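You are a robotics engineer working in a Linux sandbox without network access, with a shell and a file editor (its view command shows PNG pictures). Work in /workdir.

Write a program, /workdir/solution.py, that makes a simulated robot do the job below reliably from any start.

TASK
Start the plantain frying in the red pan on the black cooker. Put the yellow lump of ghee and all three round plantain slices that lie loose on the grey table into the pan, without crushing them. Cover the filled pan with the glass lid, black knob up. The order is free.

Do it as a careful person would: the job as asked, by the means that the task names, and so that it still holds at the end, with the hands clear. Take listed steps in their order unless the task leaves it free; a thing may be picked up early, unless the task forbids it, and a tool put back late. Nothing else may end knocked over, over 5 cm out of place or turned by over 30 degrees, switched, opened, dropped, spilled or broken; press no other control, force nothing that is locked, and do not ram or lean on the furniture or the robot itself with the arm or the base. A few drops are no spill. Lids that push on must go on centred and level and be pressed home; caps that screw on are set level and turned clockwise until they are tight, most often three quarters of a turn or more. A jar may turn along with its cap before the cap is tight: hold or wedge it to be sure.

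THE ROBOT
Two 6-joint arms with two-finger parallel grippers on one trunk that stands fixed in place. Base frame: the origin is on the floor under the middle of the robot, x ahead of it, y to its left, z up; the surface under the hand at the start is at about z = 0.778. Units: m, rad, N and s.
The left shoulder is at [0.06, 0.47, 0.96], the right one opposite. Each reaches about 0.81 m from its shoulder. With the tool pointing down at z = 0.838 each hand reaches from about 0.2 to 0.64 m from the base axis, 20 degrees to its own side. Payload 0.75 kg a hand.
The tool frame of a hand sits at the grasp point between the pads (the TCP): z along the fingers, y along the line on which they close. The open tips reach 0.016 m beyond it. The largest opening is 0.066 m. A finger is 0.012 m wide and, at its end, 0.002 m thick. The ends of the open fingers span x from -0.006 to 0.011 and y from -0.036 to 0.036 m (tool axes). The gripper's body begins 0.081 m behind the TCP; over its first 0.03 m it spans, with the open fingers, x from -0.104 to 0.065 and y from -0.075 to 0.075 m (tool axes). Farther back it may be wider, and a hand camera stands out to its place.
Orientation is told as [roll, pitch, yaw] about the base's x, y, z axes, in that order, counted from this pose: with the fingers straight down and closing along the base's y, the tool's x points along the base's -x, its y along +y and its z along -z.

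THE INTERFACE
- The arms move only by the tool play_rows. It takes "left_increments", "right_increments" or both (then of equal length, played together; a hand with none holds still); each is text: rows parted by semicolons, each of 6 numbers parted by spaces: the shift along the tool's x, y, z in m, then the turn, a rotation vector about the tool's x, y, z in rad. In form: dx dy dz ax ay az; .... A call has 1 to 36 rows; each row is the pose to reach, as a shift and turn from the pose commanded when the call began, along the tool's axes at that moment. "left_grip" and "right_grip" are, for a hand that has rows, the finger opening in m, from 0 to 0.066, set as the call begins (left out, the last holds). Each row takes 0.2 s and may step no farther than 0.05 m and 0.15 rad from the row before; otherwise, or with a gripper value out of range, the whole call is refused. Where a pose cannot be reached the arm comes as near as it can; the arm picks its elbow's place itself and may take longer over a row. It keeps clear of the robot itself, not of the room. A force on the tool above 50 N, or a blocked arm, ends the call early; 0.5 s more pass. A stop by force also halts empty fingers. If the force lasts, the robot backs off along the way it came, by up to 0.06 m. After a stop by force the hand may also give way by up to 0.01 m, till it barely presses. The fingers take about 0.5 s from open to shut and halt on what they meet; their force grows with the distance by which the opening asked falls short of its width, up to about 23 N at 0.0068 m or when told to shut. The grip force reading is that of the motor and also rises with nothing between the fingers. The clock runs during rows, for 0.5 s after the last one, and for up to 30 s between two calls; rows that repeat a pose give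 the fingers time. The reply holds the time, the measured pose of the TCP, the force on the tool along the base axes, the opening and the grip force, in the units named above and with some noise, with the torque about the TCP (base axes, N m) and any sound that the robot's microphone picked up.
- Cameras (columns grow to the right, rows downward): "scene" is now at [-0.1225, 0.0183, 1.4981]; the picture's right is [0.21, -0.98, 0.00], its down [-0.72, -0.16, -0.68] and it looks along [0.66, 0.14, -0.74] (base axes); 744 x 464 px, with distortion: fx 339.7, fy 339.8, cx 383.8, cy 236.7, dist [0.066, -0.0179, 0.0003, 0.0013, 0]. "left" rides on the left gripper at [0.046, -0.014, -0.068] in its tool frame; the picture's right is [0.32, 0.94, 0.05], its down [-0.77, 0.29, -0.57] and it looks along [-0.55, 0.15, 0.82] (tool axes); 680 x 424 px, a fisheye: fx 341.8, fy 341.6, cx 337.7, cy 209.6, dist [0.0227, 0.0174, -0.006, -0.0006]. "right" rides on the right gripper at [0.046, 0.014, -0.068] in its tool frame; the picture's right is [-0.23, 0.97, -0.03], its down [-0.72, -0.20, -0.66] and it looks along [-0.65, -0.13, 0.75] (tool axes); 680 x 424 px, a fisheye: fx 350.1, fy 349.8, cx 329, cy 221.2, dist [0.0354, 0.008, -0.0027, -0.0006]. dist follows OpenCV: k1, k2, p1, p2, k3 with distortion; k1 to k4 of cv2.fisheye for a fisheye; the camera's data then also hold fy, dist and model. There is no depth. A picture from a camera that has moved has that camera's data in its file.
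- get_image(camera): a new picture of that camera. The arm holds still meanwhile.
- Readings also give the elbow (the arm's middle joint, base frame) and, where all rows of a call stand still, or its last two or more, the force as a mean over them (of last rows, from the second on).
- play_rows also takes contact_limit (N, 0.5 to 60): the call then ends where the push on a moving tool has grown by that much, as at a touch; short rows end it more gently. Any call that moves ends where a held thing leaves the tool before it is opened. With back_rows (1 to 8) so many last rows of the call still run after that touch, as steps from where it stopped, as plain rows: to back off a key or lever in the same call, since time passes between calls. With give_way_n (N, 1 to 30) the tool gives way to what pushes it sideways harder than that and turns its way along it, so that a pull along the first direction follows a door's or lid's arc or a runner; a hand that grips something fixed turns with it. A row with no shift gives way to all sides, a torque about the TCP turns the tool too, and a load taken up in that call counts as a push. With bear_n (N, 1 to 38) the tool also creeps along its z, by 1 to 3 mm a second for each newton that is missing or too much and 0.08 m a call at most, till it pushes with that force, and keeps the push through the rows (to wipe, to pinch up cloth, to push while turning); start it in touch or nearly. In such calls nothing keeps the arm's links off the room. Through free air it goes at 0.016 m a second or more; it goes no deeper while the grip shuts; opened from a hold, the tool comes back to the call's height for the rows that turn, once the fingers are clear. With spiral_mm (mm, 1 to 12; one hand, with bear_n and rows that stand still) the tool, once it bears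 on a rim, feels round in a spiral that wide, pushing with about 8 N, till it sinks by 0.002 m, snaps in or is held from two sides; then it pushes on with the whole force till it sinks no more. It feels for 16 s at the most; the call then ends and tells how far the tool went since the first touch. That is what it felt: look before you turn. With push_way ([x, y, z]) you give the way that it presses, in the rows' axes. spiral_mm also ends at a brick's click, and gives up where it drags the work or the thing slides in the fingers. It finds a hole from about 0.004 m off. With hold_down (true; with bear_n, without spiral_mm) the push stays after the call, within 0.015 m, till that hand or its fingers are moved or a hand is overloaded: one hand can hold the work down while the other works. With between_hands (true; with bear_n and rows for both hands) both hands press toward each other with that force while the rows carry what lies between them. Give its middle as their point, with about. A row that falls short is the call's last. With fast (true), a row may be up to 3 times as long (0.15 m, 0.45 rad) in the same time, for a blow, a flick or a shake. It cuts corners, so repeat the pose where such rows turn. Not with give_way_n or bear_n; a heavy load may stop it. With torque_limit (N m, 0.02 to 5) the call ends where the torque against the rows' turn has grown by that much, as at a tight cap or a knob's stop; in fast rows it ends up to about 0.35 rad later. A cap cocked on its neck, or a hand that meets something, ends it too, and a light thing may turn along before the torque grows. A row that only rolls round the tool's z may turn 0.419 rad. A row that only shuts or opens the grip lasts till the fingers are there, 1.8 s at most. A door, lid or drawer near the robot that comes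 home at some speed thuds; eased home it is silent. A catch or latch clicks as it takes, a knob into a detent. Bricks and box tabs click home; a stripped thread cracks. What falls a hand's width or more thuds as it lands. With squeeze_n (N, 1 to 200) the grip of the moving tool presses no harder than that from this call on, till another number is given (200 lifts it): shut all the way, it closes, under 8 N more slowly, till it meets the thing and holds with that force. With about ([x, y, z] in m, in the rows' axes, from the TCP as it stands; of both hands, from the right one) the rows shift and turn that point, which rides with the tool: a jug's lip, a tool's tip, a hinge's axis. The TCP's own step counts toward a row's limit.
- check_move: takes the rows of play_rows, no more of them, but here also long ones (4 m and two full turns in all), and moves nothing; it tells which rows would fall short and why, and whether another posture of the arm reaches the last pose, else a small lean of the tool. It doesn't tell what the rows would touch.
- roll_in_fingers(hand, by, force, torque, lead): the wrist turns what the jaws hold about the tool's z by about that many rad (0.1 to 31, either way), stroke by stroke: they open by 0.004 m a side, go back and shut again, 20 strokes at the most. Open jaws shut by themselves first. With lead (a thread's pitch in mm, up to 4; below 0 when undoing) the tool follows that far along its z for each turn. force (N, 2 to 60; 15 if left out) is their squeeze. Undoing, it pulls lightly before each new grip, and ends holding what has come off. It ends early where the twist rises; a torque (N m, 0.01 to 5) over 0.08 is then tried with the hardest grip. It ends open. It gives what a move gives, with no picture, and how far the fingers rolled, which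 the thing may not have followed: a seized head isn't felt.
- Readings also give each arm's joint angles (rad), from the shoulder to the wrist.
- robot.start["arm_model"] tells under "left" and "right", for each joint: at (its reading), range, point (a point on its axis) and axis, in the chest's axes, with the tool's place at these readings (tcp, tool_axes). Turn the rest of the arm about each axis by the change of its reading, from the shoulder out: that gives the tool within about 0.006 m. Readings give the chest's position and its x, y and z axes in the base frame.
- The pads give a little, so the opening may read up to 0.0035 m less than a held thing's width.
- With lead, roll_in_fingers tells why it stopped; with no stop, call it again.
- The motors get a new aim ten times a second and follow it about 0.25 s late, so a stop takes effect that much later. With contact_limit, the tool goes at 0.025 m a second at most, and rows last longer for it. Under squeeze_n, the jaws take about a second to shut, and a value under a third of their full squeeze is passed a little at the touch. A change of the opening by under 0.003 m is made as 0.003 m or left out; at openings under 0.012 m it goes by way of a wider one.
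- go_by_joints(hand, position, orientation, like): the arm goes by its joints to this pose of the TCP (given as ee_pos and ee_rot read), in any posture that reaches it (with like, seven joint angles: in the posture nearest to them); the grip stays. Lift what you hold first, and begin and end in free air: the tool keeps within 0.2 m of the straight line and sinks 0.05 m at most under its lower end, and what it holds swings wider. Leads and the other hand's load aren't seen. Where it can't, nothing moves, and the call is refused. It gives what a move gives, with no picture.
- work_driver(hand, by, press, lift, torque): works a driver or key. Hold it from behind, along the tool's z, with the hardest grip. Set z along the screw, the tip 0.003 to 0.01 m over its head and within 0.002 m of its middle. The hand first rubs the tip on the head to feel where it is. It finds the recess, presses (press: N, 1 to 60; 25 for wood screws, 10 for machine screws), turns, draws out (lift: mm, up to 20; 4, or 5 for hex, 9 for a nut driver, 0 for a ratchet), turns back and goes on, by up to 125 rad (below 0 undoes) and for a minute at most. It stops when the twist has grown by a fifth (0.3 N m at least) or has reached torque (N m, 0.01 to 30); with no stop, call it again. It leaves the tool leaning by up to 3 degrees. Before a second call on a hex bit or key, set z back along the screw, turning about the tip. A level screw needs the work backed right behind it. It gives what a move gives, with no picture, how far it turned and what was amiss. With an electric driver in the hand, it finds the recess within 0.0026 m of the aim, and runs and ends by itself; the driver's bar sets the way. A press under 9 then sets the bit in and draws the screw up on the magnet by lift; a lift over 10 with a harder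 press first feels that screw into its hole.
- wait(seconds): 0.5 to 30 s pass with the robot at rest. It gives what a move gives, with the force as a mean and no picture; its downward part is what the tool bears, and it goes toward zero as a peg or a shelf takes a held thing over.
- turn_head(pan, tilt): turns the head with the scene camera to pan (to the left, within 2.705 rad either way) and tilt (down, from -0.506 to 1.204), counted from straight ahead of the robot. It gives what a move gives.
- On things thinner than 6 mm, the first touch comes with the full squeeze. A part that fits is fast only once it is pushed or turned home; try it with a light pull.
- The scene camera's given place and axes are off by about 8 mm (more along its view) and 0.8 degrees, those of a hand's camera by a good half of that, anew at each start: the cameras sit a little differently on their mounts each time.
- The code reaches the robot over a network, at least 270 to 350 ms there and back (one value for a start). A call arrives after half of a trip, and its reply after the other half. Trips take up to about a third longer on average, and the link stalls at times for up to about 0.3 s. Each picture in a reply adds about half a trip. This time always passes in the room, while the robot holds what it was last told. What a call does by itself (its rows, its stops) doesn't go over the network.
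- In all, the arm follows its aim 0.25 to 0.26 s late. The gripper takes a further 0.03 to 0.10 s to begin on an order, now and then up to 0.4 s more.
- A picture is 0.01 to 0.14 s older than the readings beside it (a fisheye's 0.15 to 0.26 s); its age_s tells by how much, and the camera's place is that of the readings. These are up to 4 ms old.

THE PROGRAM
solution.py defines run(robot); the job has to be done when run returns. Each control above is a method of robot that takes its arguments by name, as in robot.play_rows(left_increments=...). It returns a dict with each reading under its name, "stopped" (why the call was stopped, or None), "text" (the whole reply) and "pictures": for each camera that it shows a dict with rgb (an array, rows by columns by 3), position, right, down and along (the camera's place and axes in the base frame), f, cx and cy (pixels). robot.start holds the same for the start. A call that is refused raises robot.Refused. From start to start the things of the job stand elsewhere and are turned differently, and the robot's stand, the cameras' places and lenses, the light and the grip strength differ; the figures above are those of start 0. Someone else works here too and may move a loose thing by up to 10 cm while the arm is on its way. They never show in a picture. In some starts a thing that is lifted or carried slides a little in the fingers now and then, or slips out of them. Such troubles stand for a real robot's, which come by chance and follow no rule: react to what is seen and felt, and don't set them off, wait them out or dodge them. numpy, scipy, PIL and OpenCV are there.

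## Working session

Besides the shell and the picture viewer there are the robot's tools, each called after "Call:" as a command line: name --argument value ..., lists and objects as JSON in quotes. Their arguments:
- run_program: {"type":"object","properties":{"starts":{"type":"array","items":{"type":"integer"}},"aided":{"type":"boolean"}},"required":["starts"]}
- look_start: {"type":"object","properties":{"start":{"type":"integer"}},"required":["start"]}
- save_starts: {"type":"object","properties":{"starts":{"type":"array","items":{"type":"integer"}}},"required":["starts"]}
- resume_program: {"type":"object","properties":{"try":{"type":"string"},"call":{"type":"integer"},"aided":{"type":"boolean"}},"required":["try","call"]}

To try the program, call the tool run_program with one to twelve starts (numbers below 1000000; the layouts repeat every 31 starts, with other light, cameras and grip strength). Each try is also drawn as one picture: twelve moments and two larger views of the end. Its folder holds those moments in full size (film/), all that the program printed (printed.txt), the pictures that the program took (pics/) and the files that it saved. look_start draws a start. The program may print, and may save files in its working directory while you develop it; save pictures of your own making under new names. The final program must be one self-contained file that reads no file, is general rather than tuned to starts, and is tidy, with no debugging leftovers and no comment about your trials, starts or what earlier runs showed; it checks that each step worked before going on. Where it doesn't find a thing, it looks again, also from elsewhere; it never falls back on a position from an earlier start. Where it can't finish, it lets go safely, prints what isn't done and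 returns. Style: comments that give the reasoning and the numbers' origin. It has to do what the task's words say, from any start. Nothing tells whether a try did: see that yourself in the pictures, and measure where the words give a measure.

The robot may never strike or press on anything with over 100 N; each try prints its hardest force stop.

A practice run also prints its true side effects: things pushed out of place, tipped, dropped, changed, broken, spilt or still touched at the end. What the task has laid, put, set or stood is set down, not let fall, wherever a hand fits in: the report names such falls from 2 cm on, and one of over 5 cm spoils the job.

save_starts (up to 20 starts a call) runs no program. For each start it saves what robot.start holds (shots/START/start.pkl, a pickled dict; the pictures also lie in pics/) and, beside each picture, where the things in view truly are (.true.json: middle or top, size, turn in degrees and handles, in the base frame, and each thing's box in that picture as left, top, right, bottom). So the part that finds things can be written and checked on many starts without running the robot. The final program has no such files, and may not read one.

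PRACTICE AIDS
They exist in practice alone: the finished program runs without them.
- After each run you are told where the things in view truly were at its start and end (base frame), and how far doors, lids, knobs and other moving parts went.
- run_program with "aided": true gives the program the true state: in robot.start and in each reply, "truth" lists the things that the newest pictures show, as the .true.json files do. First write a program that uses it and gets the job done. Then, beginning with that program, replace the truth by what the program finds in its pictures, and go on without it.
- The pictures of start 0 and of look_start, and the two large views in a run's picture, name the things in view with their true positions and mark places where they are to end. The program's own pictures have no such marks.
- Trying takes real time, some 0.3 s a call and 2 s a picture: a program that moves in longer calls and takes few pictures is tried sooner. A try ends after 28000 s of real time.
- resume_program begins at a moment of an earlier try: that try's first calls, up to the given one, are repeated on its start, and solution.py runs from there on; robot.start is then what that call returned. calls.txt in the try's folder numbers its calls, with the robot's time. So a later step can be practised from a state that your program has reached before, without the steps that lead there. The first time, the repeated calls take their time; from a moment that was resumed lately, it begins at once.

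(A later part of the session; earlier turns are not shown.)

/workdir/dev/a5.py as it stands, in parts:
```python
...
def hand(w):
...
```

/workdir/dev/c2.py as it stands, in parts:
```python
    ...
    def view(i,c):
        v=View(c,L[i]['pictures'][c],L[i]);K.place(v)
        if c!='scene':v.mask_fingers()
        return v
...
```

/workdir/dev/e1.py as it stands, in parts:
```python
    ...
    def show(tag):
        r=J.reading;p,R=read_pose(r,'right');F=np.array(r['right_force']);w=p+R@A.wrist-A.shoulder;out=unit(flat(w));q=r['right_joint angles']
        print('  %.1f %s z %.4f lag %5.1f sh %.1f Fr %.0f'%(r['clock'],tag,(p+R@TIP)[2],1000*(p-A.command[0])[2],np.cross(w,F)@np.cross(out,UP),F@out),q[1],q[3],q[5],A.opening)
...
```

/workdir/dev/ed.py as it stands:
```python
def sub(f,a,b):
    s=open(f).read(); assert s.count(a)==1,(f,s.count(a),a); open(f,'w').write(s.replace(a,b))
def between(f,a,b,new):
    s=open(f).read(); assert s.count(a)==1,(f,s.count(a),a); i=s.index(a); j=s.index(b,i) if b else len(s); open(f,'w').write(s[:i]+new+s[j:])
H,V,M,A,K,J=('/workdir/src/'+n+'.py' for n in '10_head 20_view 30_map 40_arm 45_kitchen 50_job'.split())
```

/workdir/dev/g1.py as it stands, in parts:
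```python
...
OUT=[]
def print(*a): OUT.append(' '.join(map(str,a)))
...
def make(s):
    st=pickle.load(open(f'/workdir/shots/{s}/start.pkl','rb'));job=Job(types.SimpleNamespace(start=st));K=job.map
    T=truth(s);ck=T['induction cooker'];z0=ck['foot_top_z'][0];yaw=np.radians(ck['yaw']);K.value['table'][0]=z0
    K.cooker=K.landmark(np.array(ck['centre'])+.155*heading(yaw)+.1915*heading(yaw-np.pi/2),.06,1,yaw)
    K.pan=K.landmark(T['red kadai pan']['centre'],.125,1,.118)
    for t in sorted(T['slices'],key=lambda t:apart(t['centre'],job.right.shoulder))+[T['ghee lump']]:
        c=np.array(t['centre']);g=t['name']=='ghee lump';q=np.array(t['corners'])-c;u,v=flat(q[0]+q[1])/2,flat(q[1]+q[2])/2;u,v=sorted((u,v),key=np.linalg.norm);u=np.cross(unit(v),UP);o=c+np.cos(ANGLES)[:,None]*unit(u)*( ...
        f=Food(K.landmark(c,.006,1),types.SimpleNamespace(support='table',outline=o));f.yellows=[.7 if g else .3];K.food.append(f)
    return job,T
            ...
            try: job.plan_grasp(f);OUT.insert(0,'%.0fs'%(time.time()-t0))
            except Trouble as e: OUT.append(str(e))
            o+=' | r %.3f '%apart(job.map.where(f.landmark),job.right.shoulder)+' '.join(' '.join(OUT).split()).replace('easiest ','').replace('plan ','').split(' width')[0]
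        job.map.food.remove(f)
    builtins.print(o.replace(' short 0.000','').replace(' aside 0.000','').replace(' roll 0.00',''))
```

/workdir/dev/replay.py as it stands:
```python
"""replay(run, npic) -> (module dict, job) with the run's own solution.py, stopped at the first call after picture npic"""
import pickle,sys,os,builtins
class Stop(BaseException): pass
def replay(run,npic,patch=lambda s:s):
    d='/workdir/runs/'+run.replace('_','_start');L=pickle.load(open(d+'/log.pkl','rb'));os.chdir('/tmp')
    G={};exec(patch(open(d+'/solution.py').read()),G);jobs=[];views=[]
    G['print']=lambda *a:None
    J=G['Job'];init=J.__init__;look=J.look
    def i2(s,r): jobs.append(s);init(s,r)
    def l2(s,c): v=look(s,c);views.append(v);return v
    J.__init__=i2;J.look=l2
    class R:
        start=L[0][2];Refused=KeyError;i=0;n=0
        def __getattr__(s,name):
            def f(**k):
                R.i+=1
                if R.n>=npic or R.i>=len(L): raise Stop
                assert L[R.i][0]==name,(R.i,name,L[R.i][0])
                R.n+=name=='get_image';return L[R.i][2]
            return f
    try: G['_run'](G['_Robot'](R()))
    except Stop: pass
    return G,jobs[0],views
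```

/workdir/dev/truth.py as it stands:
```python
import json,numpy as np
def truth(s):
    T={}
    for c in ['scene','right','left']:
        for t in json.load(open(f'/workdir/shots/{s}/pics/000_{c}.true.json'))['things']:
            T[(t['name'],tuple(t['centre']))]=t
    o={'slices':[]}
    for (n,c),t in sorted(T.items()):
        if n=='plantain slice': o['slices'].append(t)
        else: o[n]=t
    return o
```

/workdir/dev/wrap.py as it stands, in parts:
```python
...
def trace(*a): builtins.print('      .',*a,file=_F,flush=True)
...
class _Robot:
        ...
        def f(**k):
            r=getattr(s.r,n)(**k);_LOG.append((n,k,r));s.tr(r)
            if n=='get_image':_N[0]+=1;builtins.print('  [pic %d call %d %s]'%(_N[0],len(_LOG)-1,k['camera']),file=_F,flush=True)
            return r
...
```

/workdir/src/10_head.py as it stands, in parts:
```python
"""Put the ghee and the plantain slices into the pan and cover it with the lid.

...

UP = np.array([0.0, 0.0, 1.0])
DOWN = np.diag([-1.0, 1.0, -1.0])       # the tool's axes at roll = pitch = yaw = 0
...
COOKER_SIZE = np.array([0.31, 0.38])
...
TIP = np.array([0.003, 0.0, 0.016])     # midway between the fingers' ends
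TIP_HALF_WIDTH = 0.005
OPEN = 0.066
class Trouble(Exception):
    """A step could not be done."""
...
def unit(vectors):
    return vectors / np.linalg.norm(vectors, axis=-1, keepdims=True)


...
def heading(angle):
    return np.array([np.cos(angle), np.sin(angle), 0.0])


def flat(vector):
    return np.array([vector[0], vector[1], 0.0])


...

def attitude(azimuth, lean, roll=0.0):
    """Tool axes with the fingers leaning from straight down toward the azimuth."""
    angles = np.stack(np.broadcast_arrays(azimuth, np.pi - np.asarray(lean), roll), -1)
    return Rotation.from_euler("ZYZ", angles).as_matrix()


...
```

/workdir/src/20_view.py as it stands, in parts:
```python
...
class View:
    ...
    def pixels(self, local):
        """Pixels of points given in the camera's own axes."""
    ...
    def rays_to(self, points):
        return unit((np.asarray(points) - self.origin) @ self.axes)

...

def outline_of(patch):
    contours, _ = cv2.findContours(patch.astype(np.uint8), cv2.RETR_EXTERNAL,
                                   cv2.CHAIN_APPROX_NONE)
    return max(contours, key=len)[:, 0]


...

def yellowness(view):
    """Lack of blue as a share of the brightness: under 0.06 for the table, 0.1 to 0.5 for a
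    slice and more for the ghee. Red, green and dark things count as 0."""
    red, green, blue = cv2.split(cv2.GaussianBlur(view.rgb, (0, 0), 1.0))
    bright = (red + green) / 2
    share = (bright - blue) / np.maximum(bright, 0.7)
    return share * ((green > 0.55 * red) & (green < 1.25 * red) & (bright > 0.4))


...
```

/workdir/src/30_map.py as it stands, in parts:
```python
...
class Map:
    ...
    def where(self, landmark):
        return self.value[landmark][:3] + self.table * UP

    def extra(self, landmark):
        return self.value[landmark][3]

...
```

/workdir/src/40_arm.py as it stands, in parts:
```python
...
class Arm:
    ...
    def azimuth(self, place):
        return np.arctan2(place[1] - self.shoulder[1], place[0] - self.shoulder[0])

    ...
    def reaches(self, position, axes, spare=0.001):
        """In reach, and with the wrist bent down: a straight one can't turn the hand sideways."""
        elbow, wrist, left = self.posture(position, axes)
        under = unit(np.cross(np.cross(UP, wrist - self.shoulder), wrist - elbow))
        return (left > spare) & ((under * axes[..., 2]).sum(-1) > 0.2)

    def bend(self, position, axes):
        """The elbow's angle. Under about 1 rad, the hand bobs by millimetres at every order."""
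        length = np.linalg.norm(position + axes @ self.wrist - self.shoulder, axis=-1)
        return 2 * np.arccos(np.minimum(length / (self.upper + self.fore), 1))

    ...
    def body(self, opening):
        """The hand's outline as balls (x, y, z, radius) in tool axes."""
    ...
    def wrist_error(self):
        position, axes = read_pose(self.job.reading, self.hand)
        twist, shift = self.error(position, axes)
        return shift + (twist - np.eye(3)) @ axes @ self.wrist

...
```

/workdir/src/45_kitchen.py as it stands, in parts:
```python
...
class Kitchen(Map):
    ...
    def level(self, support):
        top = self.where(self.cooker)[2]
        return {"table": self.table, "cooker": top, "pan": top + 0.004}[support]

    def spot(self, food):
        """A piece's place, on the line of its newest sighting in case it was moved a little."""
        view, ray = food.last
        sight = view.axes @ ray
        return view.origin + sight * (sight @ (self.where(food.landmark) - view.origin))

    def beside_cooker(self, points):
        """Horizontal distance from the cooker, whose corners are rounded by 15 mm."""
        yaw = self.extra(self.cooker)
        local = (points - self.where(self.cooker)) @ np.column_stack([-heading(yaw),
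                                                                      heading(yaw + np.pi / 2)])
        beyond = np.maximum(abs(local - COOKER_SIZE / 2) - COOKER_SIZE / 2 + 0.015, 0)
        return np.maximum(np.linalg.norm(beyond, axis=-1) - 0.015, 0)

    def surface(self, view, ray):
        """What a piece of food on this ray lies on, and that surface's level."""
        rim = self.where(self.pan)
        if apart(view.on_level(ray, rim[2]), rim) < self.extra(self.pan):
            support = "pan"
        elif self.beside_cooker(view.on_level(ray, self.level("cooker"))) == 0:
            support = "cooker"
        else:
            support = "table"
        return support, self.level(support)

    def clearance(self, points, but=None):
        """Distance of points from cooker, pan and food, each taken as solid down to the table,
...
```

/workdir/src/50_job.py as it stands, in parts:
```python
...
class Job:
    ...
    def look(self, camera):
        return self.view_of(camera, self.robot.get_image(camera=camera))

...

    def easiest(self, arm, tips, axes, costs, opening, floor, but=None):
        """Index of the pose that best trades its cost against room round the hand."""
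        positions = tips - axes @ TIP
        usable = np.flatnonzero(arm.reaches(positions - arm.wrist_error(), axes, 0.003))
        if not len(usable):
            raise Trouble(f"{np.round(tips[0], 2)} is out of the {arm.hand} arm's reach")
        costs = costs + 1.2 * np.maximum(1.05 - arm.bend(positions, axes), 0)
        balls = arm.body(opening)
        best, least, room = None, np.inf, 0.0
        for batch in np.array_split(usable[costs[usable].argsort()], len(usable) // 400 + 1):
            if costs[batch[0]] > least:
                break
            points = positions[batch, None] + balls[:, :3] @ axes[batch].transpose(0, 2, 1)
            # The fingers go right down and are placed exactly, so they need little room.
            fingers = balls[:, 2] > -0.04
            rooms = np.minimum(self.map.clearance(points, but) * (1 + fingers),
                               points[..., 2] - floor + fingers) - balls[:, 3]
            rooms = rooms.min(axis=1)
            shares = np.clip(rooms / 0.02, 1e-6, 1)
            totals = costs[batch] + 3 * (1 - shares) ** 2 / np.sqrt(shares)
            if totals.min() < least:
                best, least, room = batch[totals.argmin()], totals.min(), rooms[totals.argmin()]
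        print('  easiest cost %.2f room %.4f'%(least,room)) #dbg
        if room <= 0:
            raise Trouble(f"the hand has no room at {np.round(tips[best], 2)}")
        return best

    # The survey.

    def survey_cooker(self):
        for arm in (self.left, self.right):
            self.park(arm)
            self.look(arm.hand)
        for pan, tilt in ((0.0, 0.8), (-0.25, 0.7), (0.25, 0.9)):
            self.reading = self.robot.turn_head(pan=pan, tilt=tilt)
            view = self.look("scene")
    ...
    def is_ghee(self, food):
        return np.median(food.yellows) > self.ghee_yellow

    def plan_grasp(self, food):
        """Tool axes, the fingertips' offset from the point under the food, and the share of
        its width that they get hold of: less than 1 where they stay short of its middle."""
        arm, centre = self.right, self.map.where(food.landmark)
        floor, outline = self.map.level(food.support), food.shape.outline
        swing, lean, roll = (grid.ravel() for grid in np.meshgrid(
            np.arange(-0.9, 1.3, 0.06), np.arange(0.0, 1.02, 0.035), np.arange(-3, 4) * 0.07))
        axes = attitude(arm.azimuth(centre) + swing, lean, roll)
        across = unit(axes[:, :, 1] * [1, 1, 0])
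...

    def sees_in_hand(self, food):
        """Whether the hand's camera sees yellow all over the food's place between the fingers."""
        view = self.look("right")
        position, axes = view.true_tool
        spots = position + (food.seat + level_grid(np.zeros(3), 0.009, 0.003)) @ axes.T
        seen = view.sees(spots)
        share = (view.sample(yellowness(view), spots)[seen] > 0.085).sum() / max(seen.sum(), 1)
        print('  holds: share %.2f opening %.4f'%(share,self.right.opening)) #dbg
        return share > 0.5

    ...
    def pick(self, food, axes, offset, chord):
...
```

```bash
cd /workdir; cd dev && python g1.py 14 16 19 28 3 23 21 2>&1 | tr '|' '\n' | cut -c1-150; python - <<'E'
import sys;sys.path.insert(0,'/workdir/dev')
from truth import truth
import numpy as np
for s in (19,50,81,112,14,45):
    T=truth(s);print(s,T['induction cooker']['centre'],T['induction cooker']['yaw'],T['red kadai pan']['centre'],[ (t['centre'],t['size']) for t in T['slices']][-1],T.get('ghee lump',{}).get('centre'),T['glass pan lid']['centre'])
E
```

```text
14 
 r 0.662 0s cost 0.74 room 0.0219 swing -0.00 lean 0.74 
 r 0.699 0s cost 1.28 room 0.0185 swing 0.24 lean 0.77 
 r 0.765 0s cost 5.97 room 0.0089 swing -0.00 lean 0.95 roll 0.21 short 0.011 
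 r 0.723 1s cost 12.58 room 0.0054 swing 0.54 lean 0.88 roll -0.14 short 0.021 aside -0.012
16 
 r 0.639 0s cost 0.60 room 0.0379 swing -0.00 lean 0.60 
 r 0.684 0s cost 1.00 room 0.0203 swing 0.12 lean 0.77 
 r 0.753 0s cost 3.46 room 0.0162 swing -0.00 lean 0.88 roll 0.14 short 0.007 
 r 0.717 1s cost 7.74 room 0.0089 swing 0.60 lean 0.88 short 0.018 aside -0.008
19 
 r 0.762 0s cost 5.20 room 0.0134 swing -0.00 lean 0.91 roll 0.21 short 0.011 aside -0.004 
 r 0.800 [ 0.8 -0.2 0.78] is out of the right arm's reach 
 r 0.866 [ 0.86 -0.15 0.78] is out of the right arm's reach 
 r 0.825 [ 0.8 -0.12 0.78] is out of the right arm's reach
28 
 r 0.626 0s cost 0.53 room 0.0374 swing -0.00 lean 0.53 
 r 0.662 0s cost 0.95 room 0.0188 swing 0.24 lean 0.77 
 r 0.727 0s cost 1.84 room 0.0188 swing -0.00 lean 0.74 roll 0.07 
 r 0.686 1s cost 5.30 room 0.0108 swing 0.78 lean 0.74 roll -0.07 short 0.011 aside -0.004
 3 
 r 0.610 0s cost 0.44 room 0.0503 swing -0.00 lean 0.42 
 r 0.664 0s cost 0.75 room 0.0243 swing -0.00 lean 0.74 
 r 0.734 0s cost 1.97 room 0.0173 swing -0.00 lean 0.77 roll 0.07 
 r 0.710 0s cost 3.94 room 0.0088 swing 0.60 lean 0.88 short 0.004
23 
 r 0.616 0s cost 0.46 room 0.0378 swing -0.00 lean 0.46 
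 r 0.651 0s cost 0.89 room 0.0183 swing 0.18 lean 0.53 
 r 0.716 0s cost 1.47 room 0.0186 swing -0.24 lean 0.77 
 r 0.673 1s cost 4.11 room 0.0090 swing 0.90 lean 0.88 short 0.004
21 
 r 0.613 0s cost 0.46 room 0.0487 swing -0.00 lean 0.46 
 r 0.663 0s cost 0.78 room 0.0206 swing 0.06 lean 0.74 
 r 0.733 0s cost 1.93 room 0.0188 swing -0.00 lean 0.74 roll 0.07 
 r 0.702 0s cost 3.62 room 0.0122 swing 0.66 lean 0.84 short 0.004 aside -0.004Traceback (most recent call last):
  File "<stdin>", line 5, in <module>
KeyError: 'size'
```

```bash
cd /workdir/dev && cat > i1.py <<'E'
# true distance of a slice from the camera at the touch pose (by its apparent width) against the map's belief
import sys,re,glob,numpy as np,pickle,os
from replay import replay
for d in sys.argv[1:]:
    res=[]
    def patch(s): return s.replace("        position, axes = view.true_tool\n        spots =","        HOOK(self,food,view)\n        position, axes = view.true_tool\n        spots =").replace("UP = np.array","import builtins;HOOK=builtins.HOOK\nUP = np.array",1)
    import builtins,cv2
    def HOOK(job,food,view):
        G=job.look.__globals__ if 'yellowness' in job.look.__globals__ else job.pick.__globals__
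        if view.opening<.06 or job.is_ghee(food): return
        y=G['yellowness'](view);p=job.map.spot(food);u,v=np.rint(view.pixels(view.rays_to(p))).astype(int)
        P=[q for q in G['patches'](y>0.5*y[v,u],50) if q[v,u]]
        if not P: return
        rays=view.rays(G['outline_of'](P[0]))@view.axes.T
        az=np.arctan2(rays[:,1],rays[:,0]);half=np.ptp(az)/2
        t=min((t for k,t in G['_T'].items() if k.startswith('plantain s')),key=lambda t:G['apart'](t['centre'],p))
        q=np.array(t['corners']);s=[np.linalg.norm(q[0]-q[1]),np.linalg.norm(q[1]-q[2])]
        tip=view.true_tool[0]+view.true_tool[1]@G['TIP']
        res.append('w%.0f/%.0f/%.0f lean%.2f tip%.0f map%.0f seen%.0f'%(s[0]*1e3,s[1]*1e3,500*(food.shape.short+food.shape.long),np.arccos(-view.true_tool[1][2,2]),1e3*G['apart'](tip,view.origin),1e3*G['apart'](p,view.origin),1e3*np.mean(s)/2/np.sin(half)))
    builtins.HOOK=HOOK
    replay(d,25,patch);print(d,' | '.join(res))
E
python i1.py 017_45 017_47 017_59 017_34 017_54 & python i1.py 017_9 017_10 017_11 017_12 017_17; wait
```

```text
017_45 w27/25/44 lean0.71 tip93 map88 seen56 | w27/28/40 lean0.78 tip94 map89 seen55 | w25/24/40 lean0.93 tip97 map97 seen70
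017_47 w28/24/44 lean0.59 tip93 map90 seen56 | w26/28/42 lean0.76 tip99 map91 seen51 | w24/24/42 lean0.87 tip101 map107 seen52
017_59 w27/25/45 lean0.51 tip88 map89 seen55 | w27/28/42 lean0.78 tip98 map93 seen58 | w25/24/41 lean0.80 tip98 map94 seen64
017_34 w28/25/44 lean0.42 tip93 map91 seen58 | w26/28/41 lean0.75 tip107 map101 seen67 | w24/25/40 lean0.74 tip108 map103 seen68
017_54 w27/25/44 lean0.49 tip76 map71 seen43 | w27/28/41 lean0.53 tip78 map74 seen47 | w23/25/41 lean0.78 tip87 map82 seen56
017_9 w28/25/43 lean0.32 tip82 map77 seen49 | w27/28/40 lean0.53 tip94 map90 seen59 | w24/24/40 lean0.56 tip95 map92 seen61
017_10 w27/25/42 lean0.13 tip53 map55 seen33 | w27/28/39 lean0.39 tip72 map68 seen43 | w23/23/38 lean0.57 tip81 map76 seen48
017_11 w28/25/42 lean0.24 tip67 map69 seen42 | w26/28/40 lean0.48 tip81 map80 seen50 | w25/24/40 lean0.55 tip84 map83 seen54
017_12 w27/25/43 lean0.34 tip68 map67 seen40 | w27/27/40 lean0.50 tip77 map72 seen45 | w24/25/39 lean0.55 tip79 map77 seen51
017_17 w27/24/43 lean0.35 tip70 map69 seen41 | w27/28/40 lean0.53 tip80 map77 seen50
```

```bash
cd /workdir/dev; cat > i2.py <<'E'
from g1 import *
for s in map(int,sys.argv[1:]):
    job,T=make(s);K=job.map;arm=job.right;f=K.food[-1];K.food=[f];c=K.where(f.landmark);floor=K.table
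    swing,lean=(g.ravel() for g in np.meshgrid(np.arange(-.3,1.3,.03),np.arange(0,1.02,.02)))
    axes=attitude(arm.azimuth(c)+swing,lean);across=unit(axes[:,:,1]*[1,1,0]);along=np.cross(across,UP)
    builtins.print(s,'across',across[600].round(2))
    for opening,aside in ((.066,0),(.056,0),(.066,-.008),(.066,-.016),(.066,-.022),(.066,-.028),(.066,-.033)):
      o='  open %.3f aside %.3f'%(opening,aside)
      for short in (0,.007,.014):
        tips=flat(c)+floor*UP+(0.008*np.sin(lean)-0.002-short)[:,None]*along+aside*across+(TIP_HALF_WIDTH*abs(axes[:,2,0]))[:,None]*UP
        pos=tips-axes@TIP;ok=arm.reaches(pos,axes,.003);balls=arm.body(opening)
        pts=pos[:,None]+balls[:,:3]@axes.transpose(0,2,1)
        r=K.clearance(pts,f)-balls[:,3];fl=(pts[...,2]-floor-balls[:,3]+(balls[:,2]>-.04)).min(1)
        sc=np.minimum(r.min(1),2*fl)-9*~ok;i=sc.argmax();b=balls[r[i].argmin()]
        o+=' | %4.1f (fl %2.0f) sw%.2f l%.2f y%2.0f z%3.0f'%(1e3*r[i].min(),1e3*fl[i],swing[i],lean[i],b[1]*1e3,b[2]*1e3)
      builtins.print(o)
E
python i2.py 14 16 28 3 23
```

```text
14 across [-0.32  0.95  0.  ]
  open 0.066 aside 0.000 |  0.0 (fl 23) sw0.21 l0.72 y57 z-38 |  0.0 (fl 29) sw0.18 l0.66 y57 z-38 |  0.0 (fl 34) sw0.18 l0.60 y53 z-26
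  open 0.056 aside 0.000 |  0.0 (fl 23) sw0.21 l0.72 y53 z-48 |  0.0 (fl 29) sw0.18 l0.66 y52 z-38 |  0.0 (fl 34) sw0.18 l0.60 y52 z-38
  open 0.066 aside -0.008 |  0.0 (fl 25) sw0.15 l0.70 y58 z-48 |  0.0 (fl 31) sw0.12 l0.64 y57 z-38 |  0.0 (fl 34) sw0.09 l0.60 y57 z-38
  open 0.066 aside -0.016 |  0.0 (fl 25) sw0.06 l0.70 y58 z-48 |  0.0 (fl 31) sw0.03 l0.64 y58 z-48 |  0.0 (fl 34) sw0.03 l0.60 y57 z-38
  open 0.066 aside -0.022 |  0.0 (fl 27) sw-0.00 l0.68 y59 z-68 |  0.0 (fl 31) sw-0.03 l0.64 y58 z-48 |  0.9 (fl  8) sw0.48 l0.88 y57 z-38
  open 0.066 aside -0.028 |  0.0 (fl 27) sw-0.06 l0.68 y59 z-68 |  0.3 (fl 33) sw-0.09 l0.62 y58 z-48 |  4.6 (fl  4) sw0.45 l0.92 y58 z-48
  open 0.066 aside -0.033 |  0.7 (fl 29) sw-0.12 l0.66 y59 z-68 |  0.8 (fl 33) sw-0.12 l0.62 y59 z-68 |  7.0 (fl  4) sw0.42 l0.92 y58 z-48
16 across [-0.45  0.89  0.  ]
  open 0.066 aside 0.000 |  0.0 (fl 32) sw0.15 l0.66 y57 z-38 |  0.0 (fl 37) sw0.12 l0.60 y57 z-38 |  0.0 (fl 41) sw0.09 l0.56 y53 z-26
  open 0.056 aside 0.000 |  0.0 (fl 32) sw0.15 l0.66 y52 z-38 |  0.0 (fl 37) sw0.12 l0.60 y52 z-38 |  3.6 (fl  8) sw0.63 l0.90 y48 z-26
  open 0.066 aside -0.008 |  0.0 (fl 32) sw0.09 l0.66 y58 z-48 |  0.0 (fl 37) sw0.06 l0.60 y57 z-38 |  4.8 (fl  4) sw0.60 l0.94 y53 z-26
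  open 0.066 aside -0.016 |  0.0 (fl 34) sw-0.00 l0.64 y58 z-48 |  3.9 (fl  4) sw0.51 l0.94 y57 z-38 |  7.6 (fl  4) sw0.54 l0.94 y57 z-38
  open 0.066 aside -0.022 |  3.5 (fl  2) sw0.42 l0.96 y58 z-48 |  8.1 (fl  6) sw0.48 l0.92 y57 z-38 | 10.9 (fl  6) sw0.51 l0.92 y57 z-38
  open 0.066 aside -0.028 |  4.3 (fl  4) sw0.39 l0.94 y75 z-81 | 12.5 (fl  6) sw0.45 l0.92 y57 z-38 | 14.6 (fl  8) sw0.48 l0.90 y57 z-38
  open 0.066 aside -0.033 |  4.9 (fl  4) sw0.36 l0.94 y75 z-81 | 14.3 (fl  8) sw0.42 l0.90 y75 z-81 | 17.5 (fl 10) sw0.45 l0.88 y57 z-38
28 across [-0.32  0.95  0.  ]
  open 0.066 aside 0.000 |  0.0 (fl 47) sw0.33 l0.48 y57 z-38 |  2.6 (fl  2) sw0.84 l0.94 y53 z-26 |  3.4 (fl 21) sw0.84 l0.76 y57 z-38
  open 0.056 aside 0.000 |  2.6 (fl  2) sw0.81 l0.94 y52 z-38 |  7.5 (fl  4) sw0.84 l0.92 y52 z-38 |  8.0 (fl 21) sw0.84 l0.76 y52 z-38
  open 0.066 aside -0.008 |  3.8 (fl  2) sw0.78 l0.94 y57 z-38 |  5.6 (fl  4) sw0.78 l0.92 y57 z-38 |  9.4 (fl 15) sw0.81 l0.82 y57 z-38
  open 0.066 aside -0.016 |  8.8 (fl 11) sw0.72 l0.86 y57 z-38 | 11.0 (fl  7) sw0.75 l0.90 y57 z-38 | 15.1 (fl  9) sw0.78 l0.88 y58 z-48
  open 0.066 aside -0.022 | 12.8 (fl  7) sw0.69 l0.90 y58 z-48 | 14.9 (fl  9) sw0.72 l0.88 y57 z-38 | 18.9 (fl  9) sw0.75 l0.88 y57 z-38
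  open 0.066 aside -0.028 | 14.1 (fl  9) sw0.66 l0.88 y75 z-81 | 17.3 (fl 15) sw0.66 l0.82 y57 z-38 | 20.2 (fl 11) sw0.69 l0.86 y57 z-38
  open 0.066 aside -0.033 | 14.4 (fl  9) sw0.63 l0.88 y75 z-81 | 19.4 (fl 11) sw0.63 l0.86 y75 z-81 | 23.0 (fl 13) sw0.66 l0.84 y57 z-38
3 across [-0.4   0.92  0.  ]
  open 0.066 aside 0.000 |  5.1 (fl  4) sw0.63 l0.94 y57 z-38 |  4.9 (fl 14) sw0.63 l0.84 y57 z-38 |  4.5 (fl 26) sw0.60 l0.72 y57 z-38
  open 0.056 aside 0.000 |  7.4 (fl  4) sw0.60 l0.94 y52 z-38 |  9.7 (fl 14) sw0.63 l0.84 y52 z-38 |  9.2 (fl 26) sw0.60 l0.72 y52 z-38
  open 0.066 aside -0.008 |  8.1 (fl  6) sw0.57 l0.92 y57 z-38 | 11.6 (fl 10) sw0.60 l0.88 y57 z-38 | 11.4 (fl 24) sw0.57 l0.74 y57 z-38
  open 0.066 aside -0.016 | 12.4 (fl  8) sw0.51 l0.90 y57 z-38 | 15.8 (fl 10) sw0.54 l0.88 y57 z-38 | 18.0 (fl 22) sw0.54 l0.76 y57 z-38
  open 0.066 aside -0.022 | 16.8 (fl 10) sw0.48 l0.88 y57 z-38 | 19.5 (fl 10) sw0.51 l0.88 y57 z-38 | 22.5 (fl 16) sw0.54 l0.82 y57 z-38
  open 0.066 aside -0.028 | 20.1 (fl 10) sw0.45 l0.88 y75 z-81 | 23.5 (fl 12) sw0.48 l0.86 y57 z-38 | 27.1 (fl 16) sw0.51 l0.82 y58 z-48
  open 0.066 aside -0.033 | 20.5 (fl 10) sw0.42 l0.88 y75 z-81 | 26.6 (fl 14) sw0.45 l0.84 y57 z-38 | 29.8 (fl 16) sw0.48 l0.82 y57 z-38
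23 across [-0.31  0.95  0.  ]
  open 0.066 aside 0.000 |  1.3 (fl  2) sw0.87 l0.96 y57 z-38 |  4.9 (fl 18) sw0.90 l0.80 y53 z-26 |  4.7 (fl 27) sw0.90 l0.70 y57 z-38
  open 0.056 aside 0.000 |  5.7 (fl  4) sw0.87 l0.94 y52 z-38 |  9.8 (fl 18) sw0.90 l0.80 y48 z-26 |  9.4 (fl 27) sw0.90 l0.70 y52 z-38
  open 0.066 aside -0.008 |  6.6 (fl  4) sw0.84 l0.94 y57 z-38 | 11.2 (fl 10) sw0.87 l0.88 y57 z-38 | 10.8 (fl 22) sw0.87 l0.76 y57 z-38
  open 0.066 aside -0.016 | 11.1 (fl  6) sw0.78 l0.92 y57 z-38 | 14.3 (fl  8) sw0.81 l0.90 y57 z-38 | 16.6 (fl 18) sw0.81 l0.80 y57 z-38
  open 0.066 aside -0.022 | 15.6 (fl 14) sw0.75 l0.84 y57 z-38 | 18.0 (fl 10) sw0.78 l0.88 y57 z-38 | 20.8 (fl 12) sw0.81 l0.86 y58 z-48
  open 0.066 aside -0.028 | 18.3 (fl 10) sw0.72 l0.88 y75 z-81 | 21.9 (fl 12) sw0.75 l0.86 y57 z-38 | 23.6 (fl 12) sw0.75 l0.86 y57 z-38
  open 0.066 aside -0.033 | 18.6 (fl 10) sw0.69 l0.88 y75 z-81 | 25.1 (fl 14) sw0.72 l0.84 y57 z-38 | 26.2 (fl 14) sw0.72 l0.84 y57 z-38
```

```bash
cd /workdir && python - <<'E'
import re,glob,numpy as np
for f in sorted(glob.glob('runs/01[57]_*/trace.txt')):
    L=open(f).read().split('\n');room=None
    for i,l in enumerate(L):
        if 'plan swing' in l: room=L[i-1].split()[-1];pl=l
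        if 'ghee True' in l:
            v=[np.array(x.split(),float) for x in re.findall(r'\[([^\]]*)\]',L[i-1])]
            nxt=[x for x in L[i:i+25] if 'touch at' in x or 'Looking' in x][0]
            print(f[5:17],'corner-ghee',(v[0]-v[-1]).round(1),'pan-ghee',(v[1]-v[-1]).round(1)[:2],'room',room,' '.join(pl.split()[2:11:2]),nxt[:50])
E
python - <<'E'
import json,glob
T=json.load(open(glob.glob('/workdir/shots/14/pics/*scene*.true.json')[0]))
T=T if isinstance(T,list) else T.get('things',T)
for t in T:
    if t['name'] in('induction cooker','ghee lump'): print(t)
E
```

```text
015_start1/t corner-ghee [-3.7  0.2  1.5] pan-ghee [1.  5.8] room 0.0173 0.96 0.63 0.00 0.000 0.000   touch at [0.0005 0.0004 0.0008] b 4.5
015_start21/ corner-ghee [-3.2 -1.2  1.8] pan-ghee [-5.4 -3.3] room 0.0118 0.66 0.81 0.00 0.007 0.000   touch at [ 0.0011 -0.0007  0.0003] b 4.8
015_start23/ corner-ghee [-2.3  2.4 -0.5] pan-ghee [-2.6  0.2] room 0.0129 0.84 0.84 0.00 0.004 -0.004   touch at [-0.0008  0.0005 -0.0027] b 4.4
015_start28/ corner-ghee [-3.1 -2.5  0.9] pan-ghee [-3.7 -2.2] room 0.0091 0.72 0.77 -0.14 0.011 -0.004   touch at [ 0.0017 -0.0001  0.0096] b 4.4
015_start28/ corner-ghee [-4.4  0.5  2.3] pan-ghee [-3.   0.3] room 0.0182 0.48 0.77 0.00 0.000 0.000   touch at [-0.0002  0.0015 -0.0019] b 4.6
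015_start4/t corner-ghee [-0.5  0.5  2. ] pan-ghee [-3.1 -0.9] room 0.0144 0.90 0.77 0.00 0.000 0.000   touch at [ 0.0007 -0.0003 -0.0001] b 4.5
015_start6/t corner-ghee [-4.2 -0.8  2.3] pan-ghee [-3.5 -0.3] room 0.0117 0.78 0.77 -0.07 0.000 0.000   touch at [0.0014 0.0004 0.0001] b 6.8
015_start6/t corner-ghee [-4.2 -1.5  1.9] pan-ghee [-3.4 -1. ] room 0.0147 0.78 0.81 0.00 0.004 0.000   touch at [-0.0023  0.0007 -0.0004] b 5.2
015_start8/t corner-ghee [-1.5 -0.4  2. ] pan-ghee [-3.5 -2.1] room 0.0105 0.66 0.88 0.00 0.000 0.000   touch at [-0.0006 -0.0001 -0.0006] b 4.5
017_start10/ corner-ghee [-2.2 -2.5  3.1] pan-ghee [-1.4 -0.7] room 0.0168 0.90 0.60 0.00 0.000 0.000   touch at [-0.0002  0.0009 -0.0001] b 4.7
017_start11/ corner-ghee [-1.3 -0.1  2.4] pan-ghee [-0.3  2.5] room 0.0154 0.84 0.70 0.00 0.000 0.000   touch at [-0.0006  0.0019  0.0004] b 4.2
017_start11/ corner-ghee [-2.  -0.3  3.4] pan-ghee [-0.7  2. ] room 0.0116 0.90 0.63 0.00 0.000 0.000   touch at [0.0019 0.0013 0.0001] b 5.6
017_start12/ corner-ghee [-4.  -1.2  2. ] pan-ghee [-2.9 -0.3] room 0.0149 0.90 0.77 0.00 0.000 0.000   touch at [0.0013 0.0003 0.    ] b 4.5
017_start17/ corner-ghee [-3.4 -0.3  1.6] pan-ghee [-3.1 -0.2] room 0.0141 0.84 0.81 0.00 0.000 0.000   touch at [ 0.0022  0.0007 -0.0003] b 6.1
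017_start34/ corner-ghee [-3.7 -1.3  2. ] pan-ghee [-2.6 -0.4] room 0.0128 0.66 0.81 0.00 0.004 0.000 Looking again: the fingertips don't find the table
017_start34/ corner-ghee [-4.5 -1.   2.7] pan-ghee [-3.4 -0.1] room 0.0110 0.60 0.81 0.00 0.004 0.000   touch at [-0.0001 -0.0009 -0.0002] b 5.4
017_start45/ corner-ghee [-3.3  1.4  1.6] pan-ghee [-2.7  1.1] room 0.0065 0.60 0.88 -0.14 0.014 -0.008 Looking again: the fingertips don't find the table
017_start47/ corner-ghee [-5.3  0.7 -1.4] pan-ghee [-3.7  2.3] room 0.0078 0.54 0.84 -0.14 0.018 -0.008   touch at [ 0.0039 -0.0024  0.0072] b 5.2
017_start54/ corner-ghee [-4.2 -0.8  1. ] pan-ghee [-4.9 -2.1] room 0.0123 0.84 0.84 -0.07 0.000 -0.004   touch at [ 0.0011  0.0003 -0.0003] b 4.6
017_start59/ corner-ghee [-4.2 -1.8  1.2] pan-ghee [-0.8 -0.9] room 0.0109 0.78 0.84 0.00 0.014 -0.004   touch at [ 0.0008 -0.0023 -0.0003] b 4.8
017_start59/ corner-ghee [-4.5 -1.5  2.3] pan-ghee [-1.3 -0.5] room 0.0158 1.02 0.77 0.00 0.011 0.000   touch at [ 0.0002  0.0013 -0.001 ] b 6.0
017_start59/ corner-ghee [-4.6 -1.   3. ] pan-ghee [-1.4  0.2] room 0.0144 1.02 0.81 -0.07 0.007 0.000   touch at [-0.0005  0.0004 -0.0014] b 5.2
017_start9/t corner-ghee [-2.1 -1.3  1.5] pan-ghee [-1.4  0.4] room 0.0147 0.84 0.77 0.00 0.000 0.000   touch at [ 0.0002  0.0011 -0.0006] b 5.5
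{'name': 'ghee lump', 'centre': [0.713, -0.159, 0.789], 'corners': [[0.732, -0.157, 0.789], [0.711, -0.134, 0.789], [0.694, -0.169, 0.789], [0.715, -0.185, 0.789]], 'top_z': 0.797, 'box': [504, 215, 521, 223]}
{'name': 'induction cooker', 'centre': [0.477, -0.019, 0.81], 'size': [0.31, 0.383, 0.06], 'yaw': 5.0, 'tilt': 0, 'foot_top_z': [0.78, 0.84], 'box': [377, 207, 544, 323]}
```

```bash
cd /workdir && cp -r src dev/src_017 && cd dev && python - <<'E'
from ed import *
sub(H,'''def attitude(azimuth, lean, roll=0.0):
    """Tool axes with the fingers leaning from straight down toward the azimuth."""
    angles = np.stack(np.broadcast_arrays(azimuth, np.pi - np.asarray(lean), roll), -1)
    return Rotation.from_euler("ZYZ", angles).as_matrix()
''','''def attitude(azimuth, lean):
    """Tool axes with the fingers leaning from straight down toward the azimuth, closing level."""
    angles = np.stack(np.broadcast_arrays(azimuth, np.pi - np.asarray(lean)), -1)
    return Rotation.from_euler("ZY", angles).as_matrix()


def combinations(*ranges):
    return [grid.ravel() for grid in np.meshgrid(*ranges)]
''')
between(K,"    def beside_cooker","    def surface",'''    def beside_cooker(self, points):
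        """Horizontal distance from the cooker. Its corners are rounded by 15 mm, and its far
        side lies 3 mm beyond the edge that the pictures show."""
        ahead, left = (heading(self.extra(self.cooker) + angle) for angle in (0, np.pi / 2))
        local = (points - self.where(self.cooker) - 0.003 * ahead) @ np.column_stack([-ahead, left])
        beyond = np.maximum(abs(local - COOKER_SIZE / 2) - COOKER_SIZE / 2 + 0.015, 0)
        return np.maximum(np.linalg.norm(beyond, axis=-1) - 0.015, 0)

''')
between(J,"    def easiest","    # The survey.",'''    def easiest(self, arm, tips, axes, costs, opening, floor, but=None, needed=0.0):
        """Index of the pose that best trades its cost against room round the hand."""
        positions = tips - axes @ TIP
        usable = np.flatnonzero(arm.reaches(positions - arm.wrist_error(), axes, 0.002))
        if not len(usable):
            raise Trouble(f"{np.round(tips[0], 2)} is out of the {arm.hand} arm's reach")
        costs = costs + 1.2 * np.maximum(1.05 - arm.bend(positions, axes), 0)
        balls = arm.body(opening)
        fingers = balls[:, 2] > -0.05
        best, least = None, np.inf
        for batch in np.array_split(usable[costs[usable].argsort()], len(usable) // 400 + 1):
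            if costs[batch[0]] > least:
                break
            points = positions[batch, None] + balls[:, :3] @ axes[batch].transpose(0, 2, 1)
            # 2 cm is ample. The fingers' place and the hand's height are known better than the
            # rest, so their room counts more; and the fingers may go right down.
            beside = (self.map.clearance(points, but) - balls[:, 3]) * (1 + 0.5 * fingers)
            above = 2 * (points[..., 2] - floor - balls[:, 3]) + fingers
            rooms = np.minimum(beside, above).min(axis=1)
            shares = np.clip(rooms / 0.02, 1e-6, 1)
            totals = np.where(rooms > needed, costs[batch] + 3 * (1 - shares) ** 2 / shares ** 0.5,
                              np.inf)
            if totals.min() < least:
                best, least = batch[totals.argmin()], totals.min()
                room=beside[totals.argmin()].min(),above[totals.argmin()].min() #dbg
        if best is None:
            raise Trouble(f"the {arm.hand} hand has no room at {np.round(tips[0], 2)}")
        print('  easiest cost %.2f room %.4f %.4f'%(least,*room)) #dbg
        return best

''')
between(J,"    def plan_grasp","    def sees_in_hand",'''    def plan_reach(self, food, shorts, asides, cost):
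        """Tool axes, and the fingertips' offset from the point under the food. Where reach or
        room is scarce, the tips may stay short of the food's middle or beside it."""
        arm, centre = self.right, self.map.where(food.landmark)
        floor = self.map.level(food.support)
        swings = np.arange(-0.9, 1.3, 0.045)
        widths = np.ptp(attitude(arm.azimuth(centre) + swings, 0)[..., 1] @ food.shape.outline.T, 1)
        i, lean, short, aside = combinations(range(len(swings)), np.arange(0.0, 1.0, 0.025),
                                             shorts, asides)
        axes = attitude(arm.azimuth(centre) + swings[i], lean)
        across = axes[:, :, 1]
        # The tips' lower corners are to rest on the surface. Leaning fingers cross the food's
        # middle height behind their tips, so these go that much ahead.
        offsets = ((0.008 * np.sin(lean) - 0.002 - short)[:, None] * np.cross(across, UP)
                   + aside[:, None] * across + TIP_HALF_WIDTH * np.sin(lean)[:, None] * UP)
        costs = lean + 0.7 * abs(swings[i]) + cost(short, aside, widths[i])
        best = self.easiest(arm, flat(centre) + floor * UP + offsets, axes, costs, OPEN, floor,
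                            but=food, needed=0.009)
        print('  plan swing %.2f lean %.2f short %.3f aside %.3f width %.3f'%(swings[i[best]],lean[best],short[best],aside[best],widths[i[best]])) #dbg
        return axes[best], offsets[best]

    def plan_grasp(self, food):
        def cost(short, aside, width):
            spare = (OPEN - width) / 2 - abs(aside)
            return ((short / 0.006) ** 2 + abs(aside) / 0.015 + 2 * np.maximum(1 - spare / 0.01, 0) ** 2
                    + self.is_ghee(food) * (width - width.min()) / 0.007)   # across its narrow way

        # The tips' leading corners pass the food's middle as long as they are under 7 mm short.
        return self.plan_reach(food, np.arange(5) * 0.002, np.arange(-2, 3) * 0.0035, cost)

    def plan_drag(self, food):
        """One open finger is to come down on the food, the nearer its middle the better."""
        return self.plan_reach(food, np.arange(0.0, food.shape.long / 2, 0.002),
                               [-OPEN / 2, OPEN / 2], lambda short, aside, width: (short / 0.012) ** 2)

''')
sub('g1.py',"+.155*heading(yaw)","+.152*heading(yaw)")
sub('g1.py',"outline=o))","outline=o,long=.051 if g else .037))")
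sub('g1.py',"""            except Trouble as e: OUT.append(str(e))""","""            except Trouble as e:
                try: job.plan_drag(f);OUT.insert(0,'DRAG %.0fs'%(time.time()-t0))
                except Trouble as e: OUT.append(str(e))""")
E
python g1.py 2>&1 | cut -c1-220
```

```text
 0 | r 0.654 0s cost 0.86 room 0.0180 0.1015 swing 0.00 lean 0.45 | r 0.619 0s cost 1.59 room 0.0136 0.1463 swing 0.00 lean 0.12
 1 | r 0.675 0s cost 1.12 room 0.0172 0.0908 swing 0.00 lean 0.48 | r 0.637 0s cost 2.27 room 0.0148 0.0615 swing 0.95 lean 0.62
 2 | r 0.692 0s cost 1.38 room 0.0157 0.0873 swing 0.00 lean 0.53 | r 0.658 0s cost 2.42 room 0.0161 0.0745 swing 0.90 lean 0.60
 3 | r 0.734 0s cost 2.11 room 0.0149 0.0155 swing 0.36 lean 0.90 short 0.002 | r 0.710 0s cost 3.49 room 0.0124 0.0155 swing 0.63 lean 0.90 short 0.004 aside -0.004
 4 | r 0.694 0s cost 1.40 room 0.0157 0.0875 swing 0.00 lean 0.53 | r 0.656 0s cost 2.44 room 0.0165 0.0549 swing 0.95 lean 0.70
 5 | r 0.673 0s cost 1.08 room 0.0172 0.0946 swing 0.00 lean 0.48 | r 0.635 0s cost 2.23 room 0.0151 0.0587 swing 0.95 lean 0.68
 6 | r 0.719 0s cost 1.94 room 0.0147 0.0497 swing -0.31 lean 0.70 | r 0.683 0s cost 3.12 room 0.0138 0.0205 swing 0.81 lean 0.85 short 0.002 aside -0.004
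 7 | r 0.652 0s cost 0.83 room 0.0180 0.1031 swing 0.00 lean 0.45 | r 0.619 0s cost 1.93 room 0.0167 0.0902 swing 0.90 lean 0.53
 8 | r 0.723 0s cost 1.95 room 0.0178 0.0211 swing 0.50 lean 0.88 | r 0.694 0s cost 2.62 room 0.0175 0.0211 swing 0.72 lean 0.88 aside -0.004
 9 | r 0.696 0s cost 1.43 room 0.0157 0.0877 swing 0.00 lean 0.53 | r 0.660 0s cost 2.40 room 0.0143 0.0446 swing 0.86 lean 0.75
10 | r 0.669 0s cost 1.02 room 0.0172 0.0935 swing 0.00 lean 0.48 | r 0.635 0s cost 2.11 room 0.0163 0.0802 swing 0.90 lean 0.55
11 | r 0.690 0s cost 1.33 room 0.0165 0.0820 swing 0.00 lean 0.50 | r 0.657 0s cost 2.25 room 0.0163 0.0496 swing 0.86 lean 0.68
12 | r 0.698 0s cost 1.47 room 0.0168 0.0729 swing -0.22 lean 0.60 | r 0.659 0s cost 2.70 room 0.0156 0.0286 swing 0.90 lean 0.83 aside -0.004
13 | r 0.706 0s cost 1.54 room 0.0161 0.0696 swing -0.13 lean 0.60 | r 0.662 0s cost 3.23 room 0.0134 0.0180 swing 0.95 lean 0.85 short 0.002 aside -0.004
14 | r 0.765 DRAG 0s cost 3.71 room 0.0101 0.0113 swing -0.13 lean 0.90 short 0.012 aside -0.033 | r 0.723 DRAG 0s cost 4.50 room 0.0109 0.0113 swing 0.45 lean 0.90 short 0.016 aside -0.033
15 | r 0.633 0s cost 0.64 room 0.0187 0.1027 swing 0.00 lean 0.43 | r 0.595 0s cost 0.99 room 0.0182 0.1532 swing 0.09 lean 0.05
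16 | r 0.753 DRAG 0s cost 1.80 room 0.0175 0.0212 swing -0.13 lean 0.88 short 0.004 aside -0.033 | r 0.717 DRAG 0s cost 2.58 room 0.0138 0.0161 swing 0.41 lean 0.90 short 0.008 aside -0.033
17 | r 0.703 0s cost 1.58 room 0.0171 0.0656 swing -0.31 lean 0.65 | r 0.667 0s cost 2.64 room 0.0159 0.0329 swing 0.86 lean 0.83 aside -0.004
18 | r 0.713 0s cost 1.85 room 0.0132 0.0710 swing 0.00 lean 0.60 | r 0.676 0s cost 2.86 room 0.0164 0.0193 swing 0.86 lean 0.85 short 0.002 aside -0.004
19 | r 0.866 [ 0.84 -0.17 0.78] is out of the right arm's reach | r 0.825 [ 0.79 -0.14 0.78] is out of the right arm's reach
20 | r 0.647 0s cost 0.78 room 0.0180 0.0968 swing 0.00 lean 0.45 | r 0.605 0s cost 1.22 room 0.0176 0.1544 swing 0.14 lean 0.08
21 | r 0.733 0s cost 2.41 room 0.0150 0.0153 swing 0.41 lean 0.90 short 0.002 aside -0.004 | r 0.702 0s cost 3.50 room 0.0150 0.0153 swing 0.68 lean 0.90 short 0.002 aside -0.007
22 | r 0.684 0s cost 1.22 room 0.0184 0.0653 swing -0.22 lean 0.60 | r 0.643 0s cost 2.60 room 0.0142 0.0606 swing 0.99 lean 0.62
23 | r 0.716 0s cost 1.60 room 0.0172 0.0498 swing -0.27 lean 0.73 | r 0.673 0s cost 4.18 room 0.0108 0.0115 swing 0.86 lean 0.93 short 0.002 aside -0.007
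24 | r 0.651 0s cost 0.83 room 0.0180 0.1006 swing 0.00 lean 0.45 | r 0.614 0s cost 1.98 room 0.0157 0.0735 swing 0.95 lean 0.60
25 | r 0.664 0s cost 0.97 room 0.0172 0.0944 swing 0.00 lean 0.48 | r 0.630 0s cost 2.12 room 0.0163 0.0774 swing 0.90 lean 0.58
26 | r 0.698 0s cost 1.45 room 0.0177 0.0696 swing -0.27 lean 0.62 | r 0.659 0s cost 2.57 room 0.0154 0.0551 swing 0.95 lean 0.70
27 | r 0.667 0s cost 1.00 room 0.0172 0.0926 swing 0.00 lean 0.48 | r 0.627 0s cost 1.93 room 0.0124 0.1447 swing 0.14 lean 0.15
28 | r 0.727 0s cost 2.14 room 0.0129 0.0486 swing -0.22 lean 0.73 | r 0.686 0s cost 5.39 room 0.0096 0.0130 swing 0.81 lean 0.90 short 0.006 aside -0.007
29 | r 0.650 0s cost 0.81 room 0.0180 0.1011 swing 0.00 lean 0.45 | r 0.614 0s cost 1.38 room 0.0152 0.1455 swing 0.09 lean 0.10
30 | r 0.696 0s cost 1.32 room 0.0179 0.0694 swing -0.22 lean 0.65 | r 0.653 0s cost 2.58 room 0.0145 0.0446 swing 0.99 lean 0.78
```

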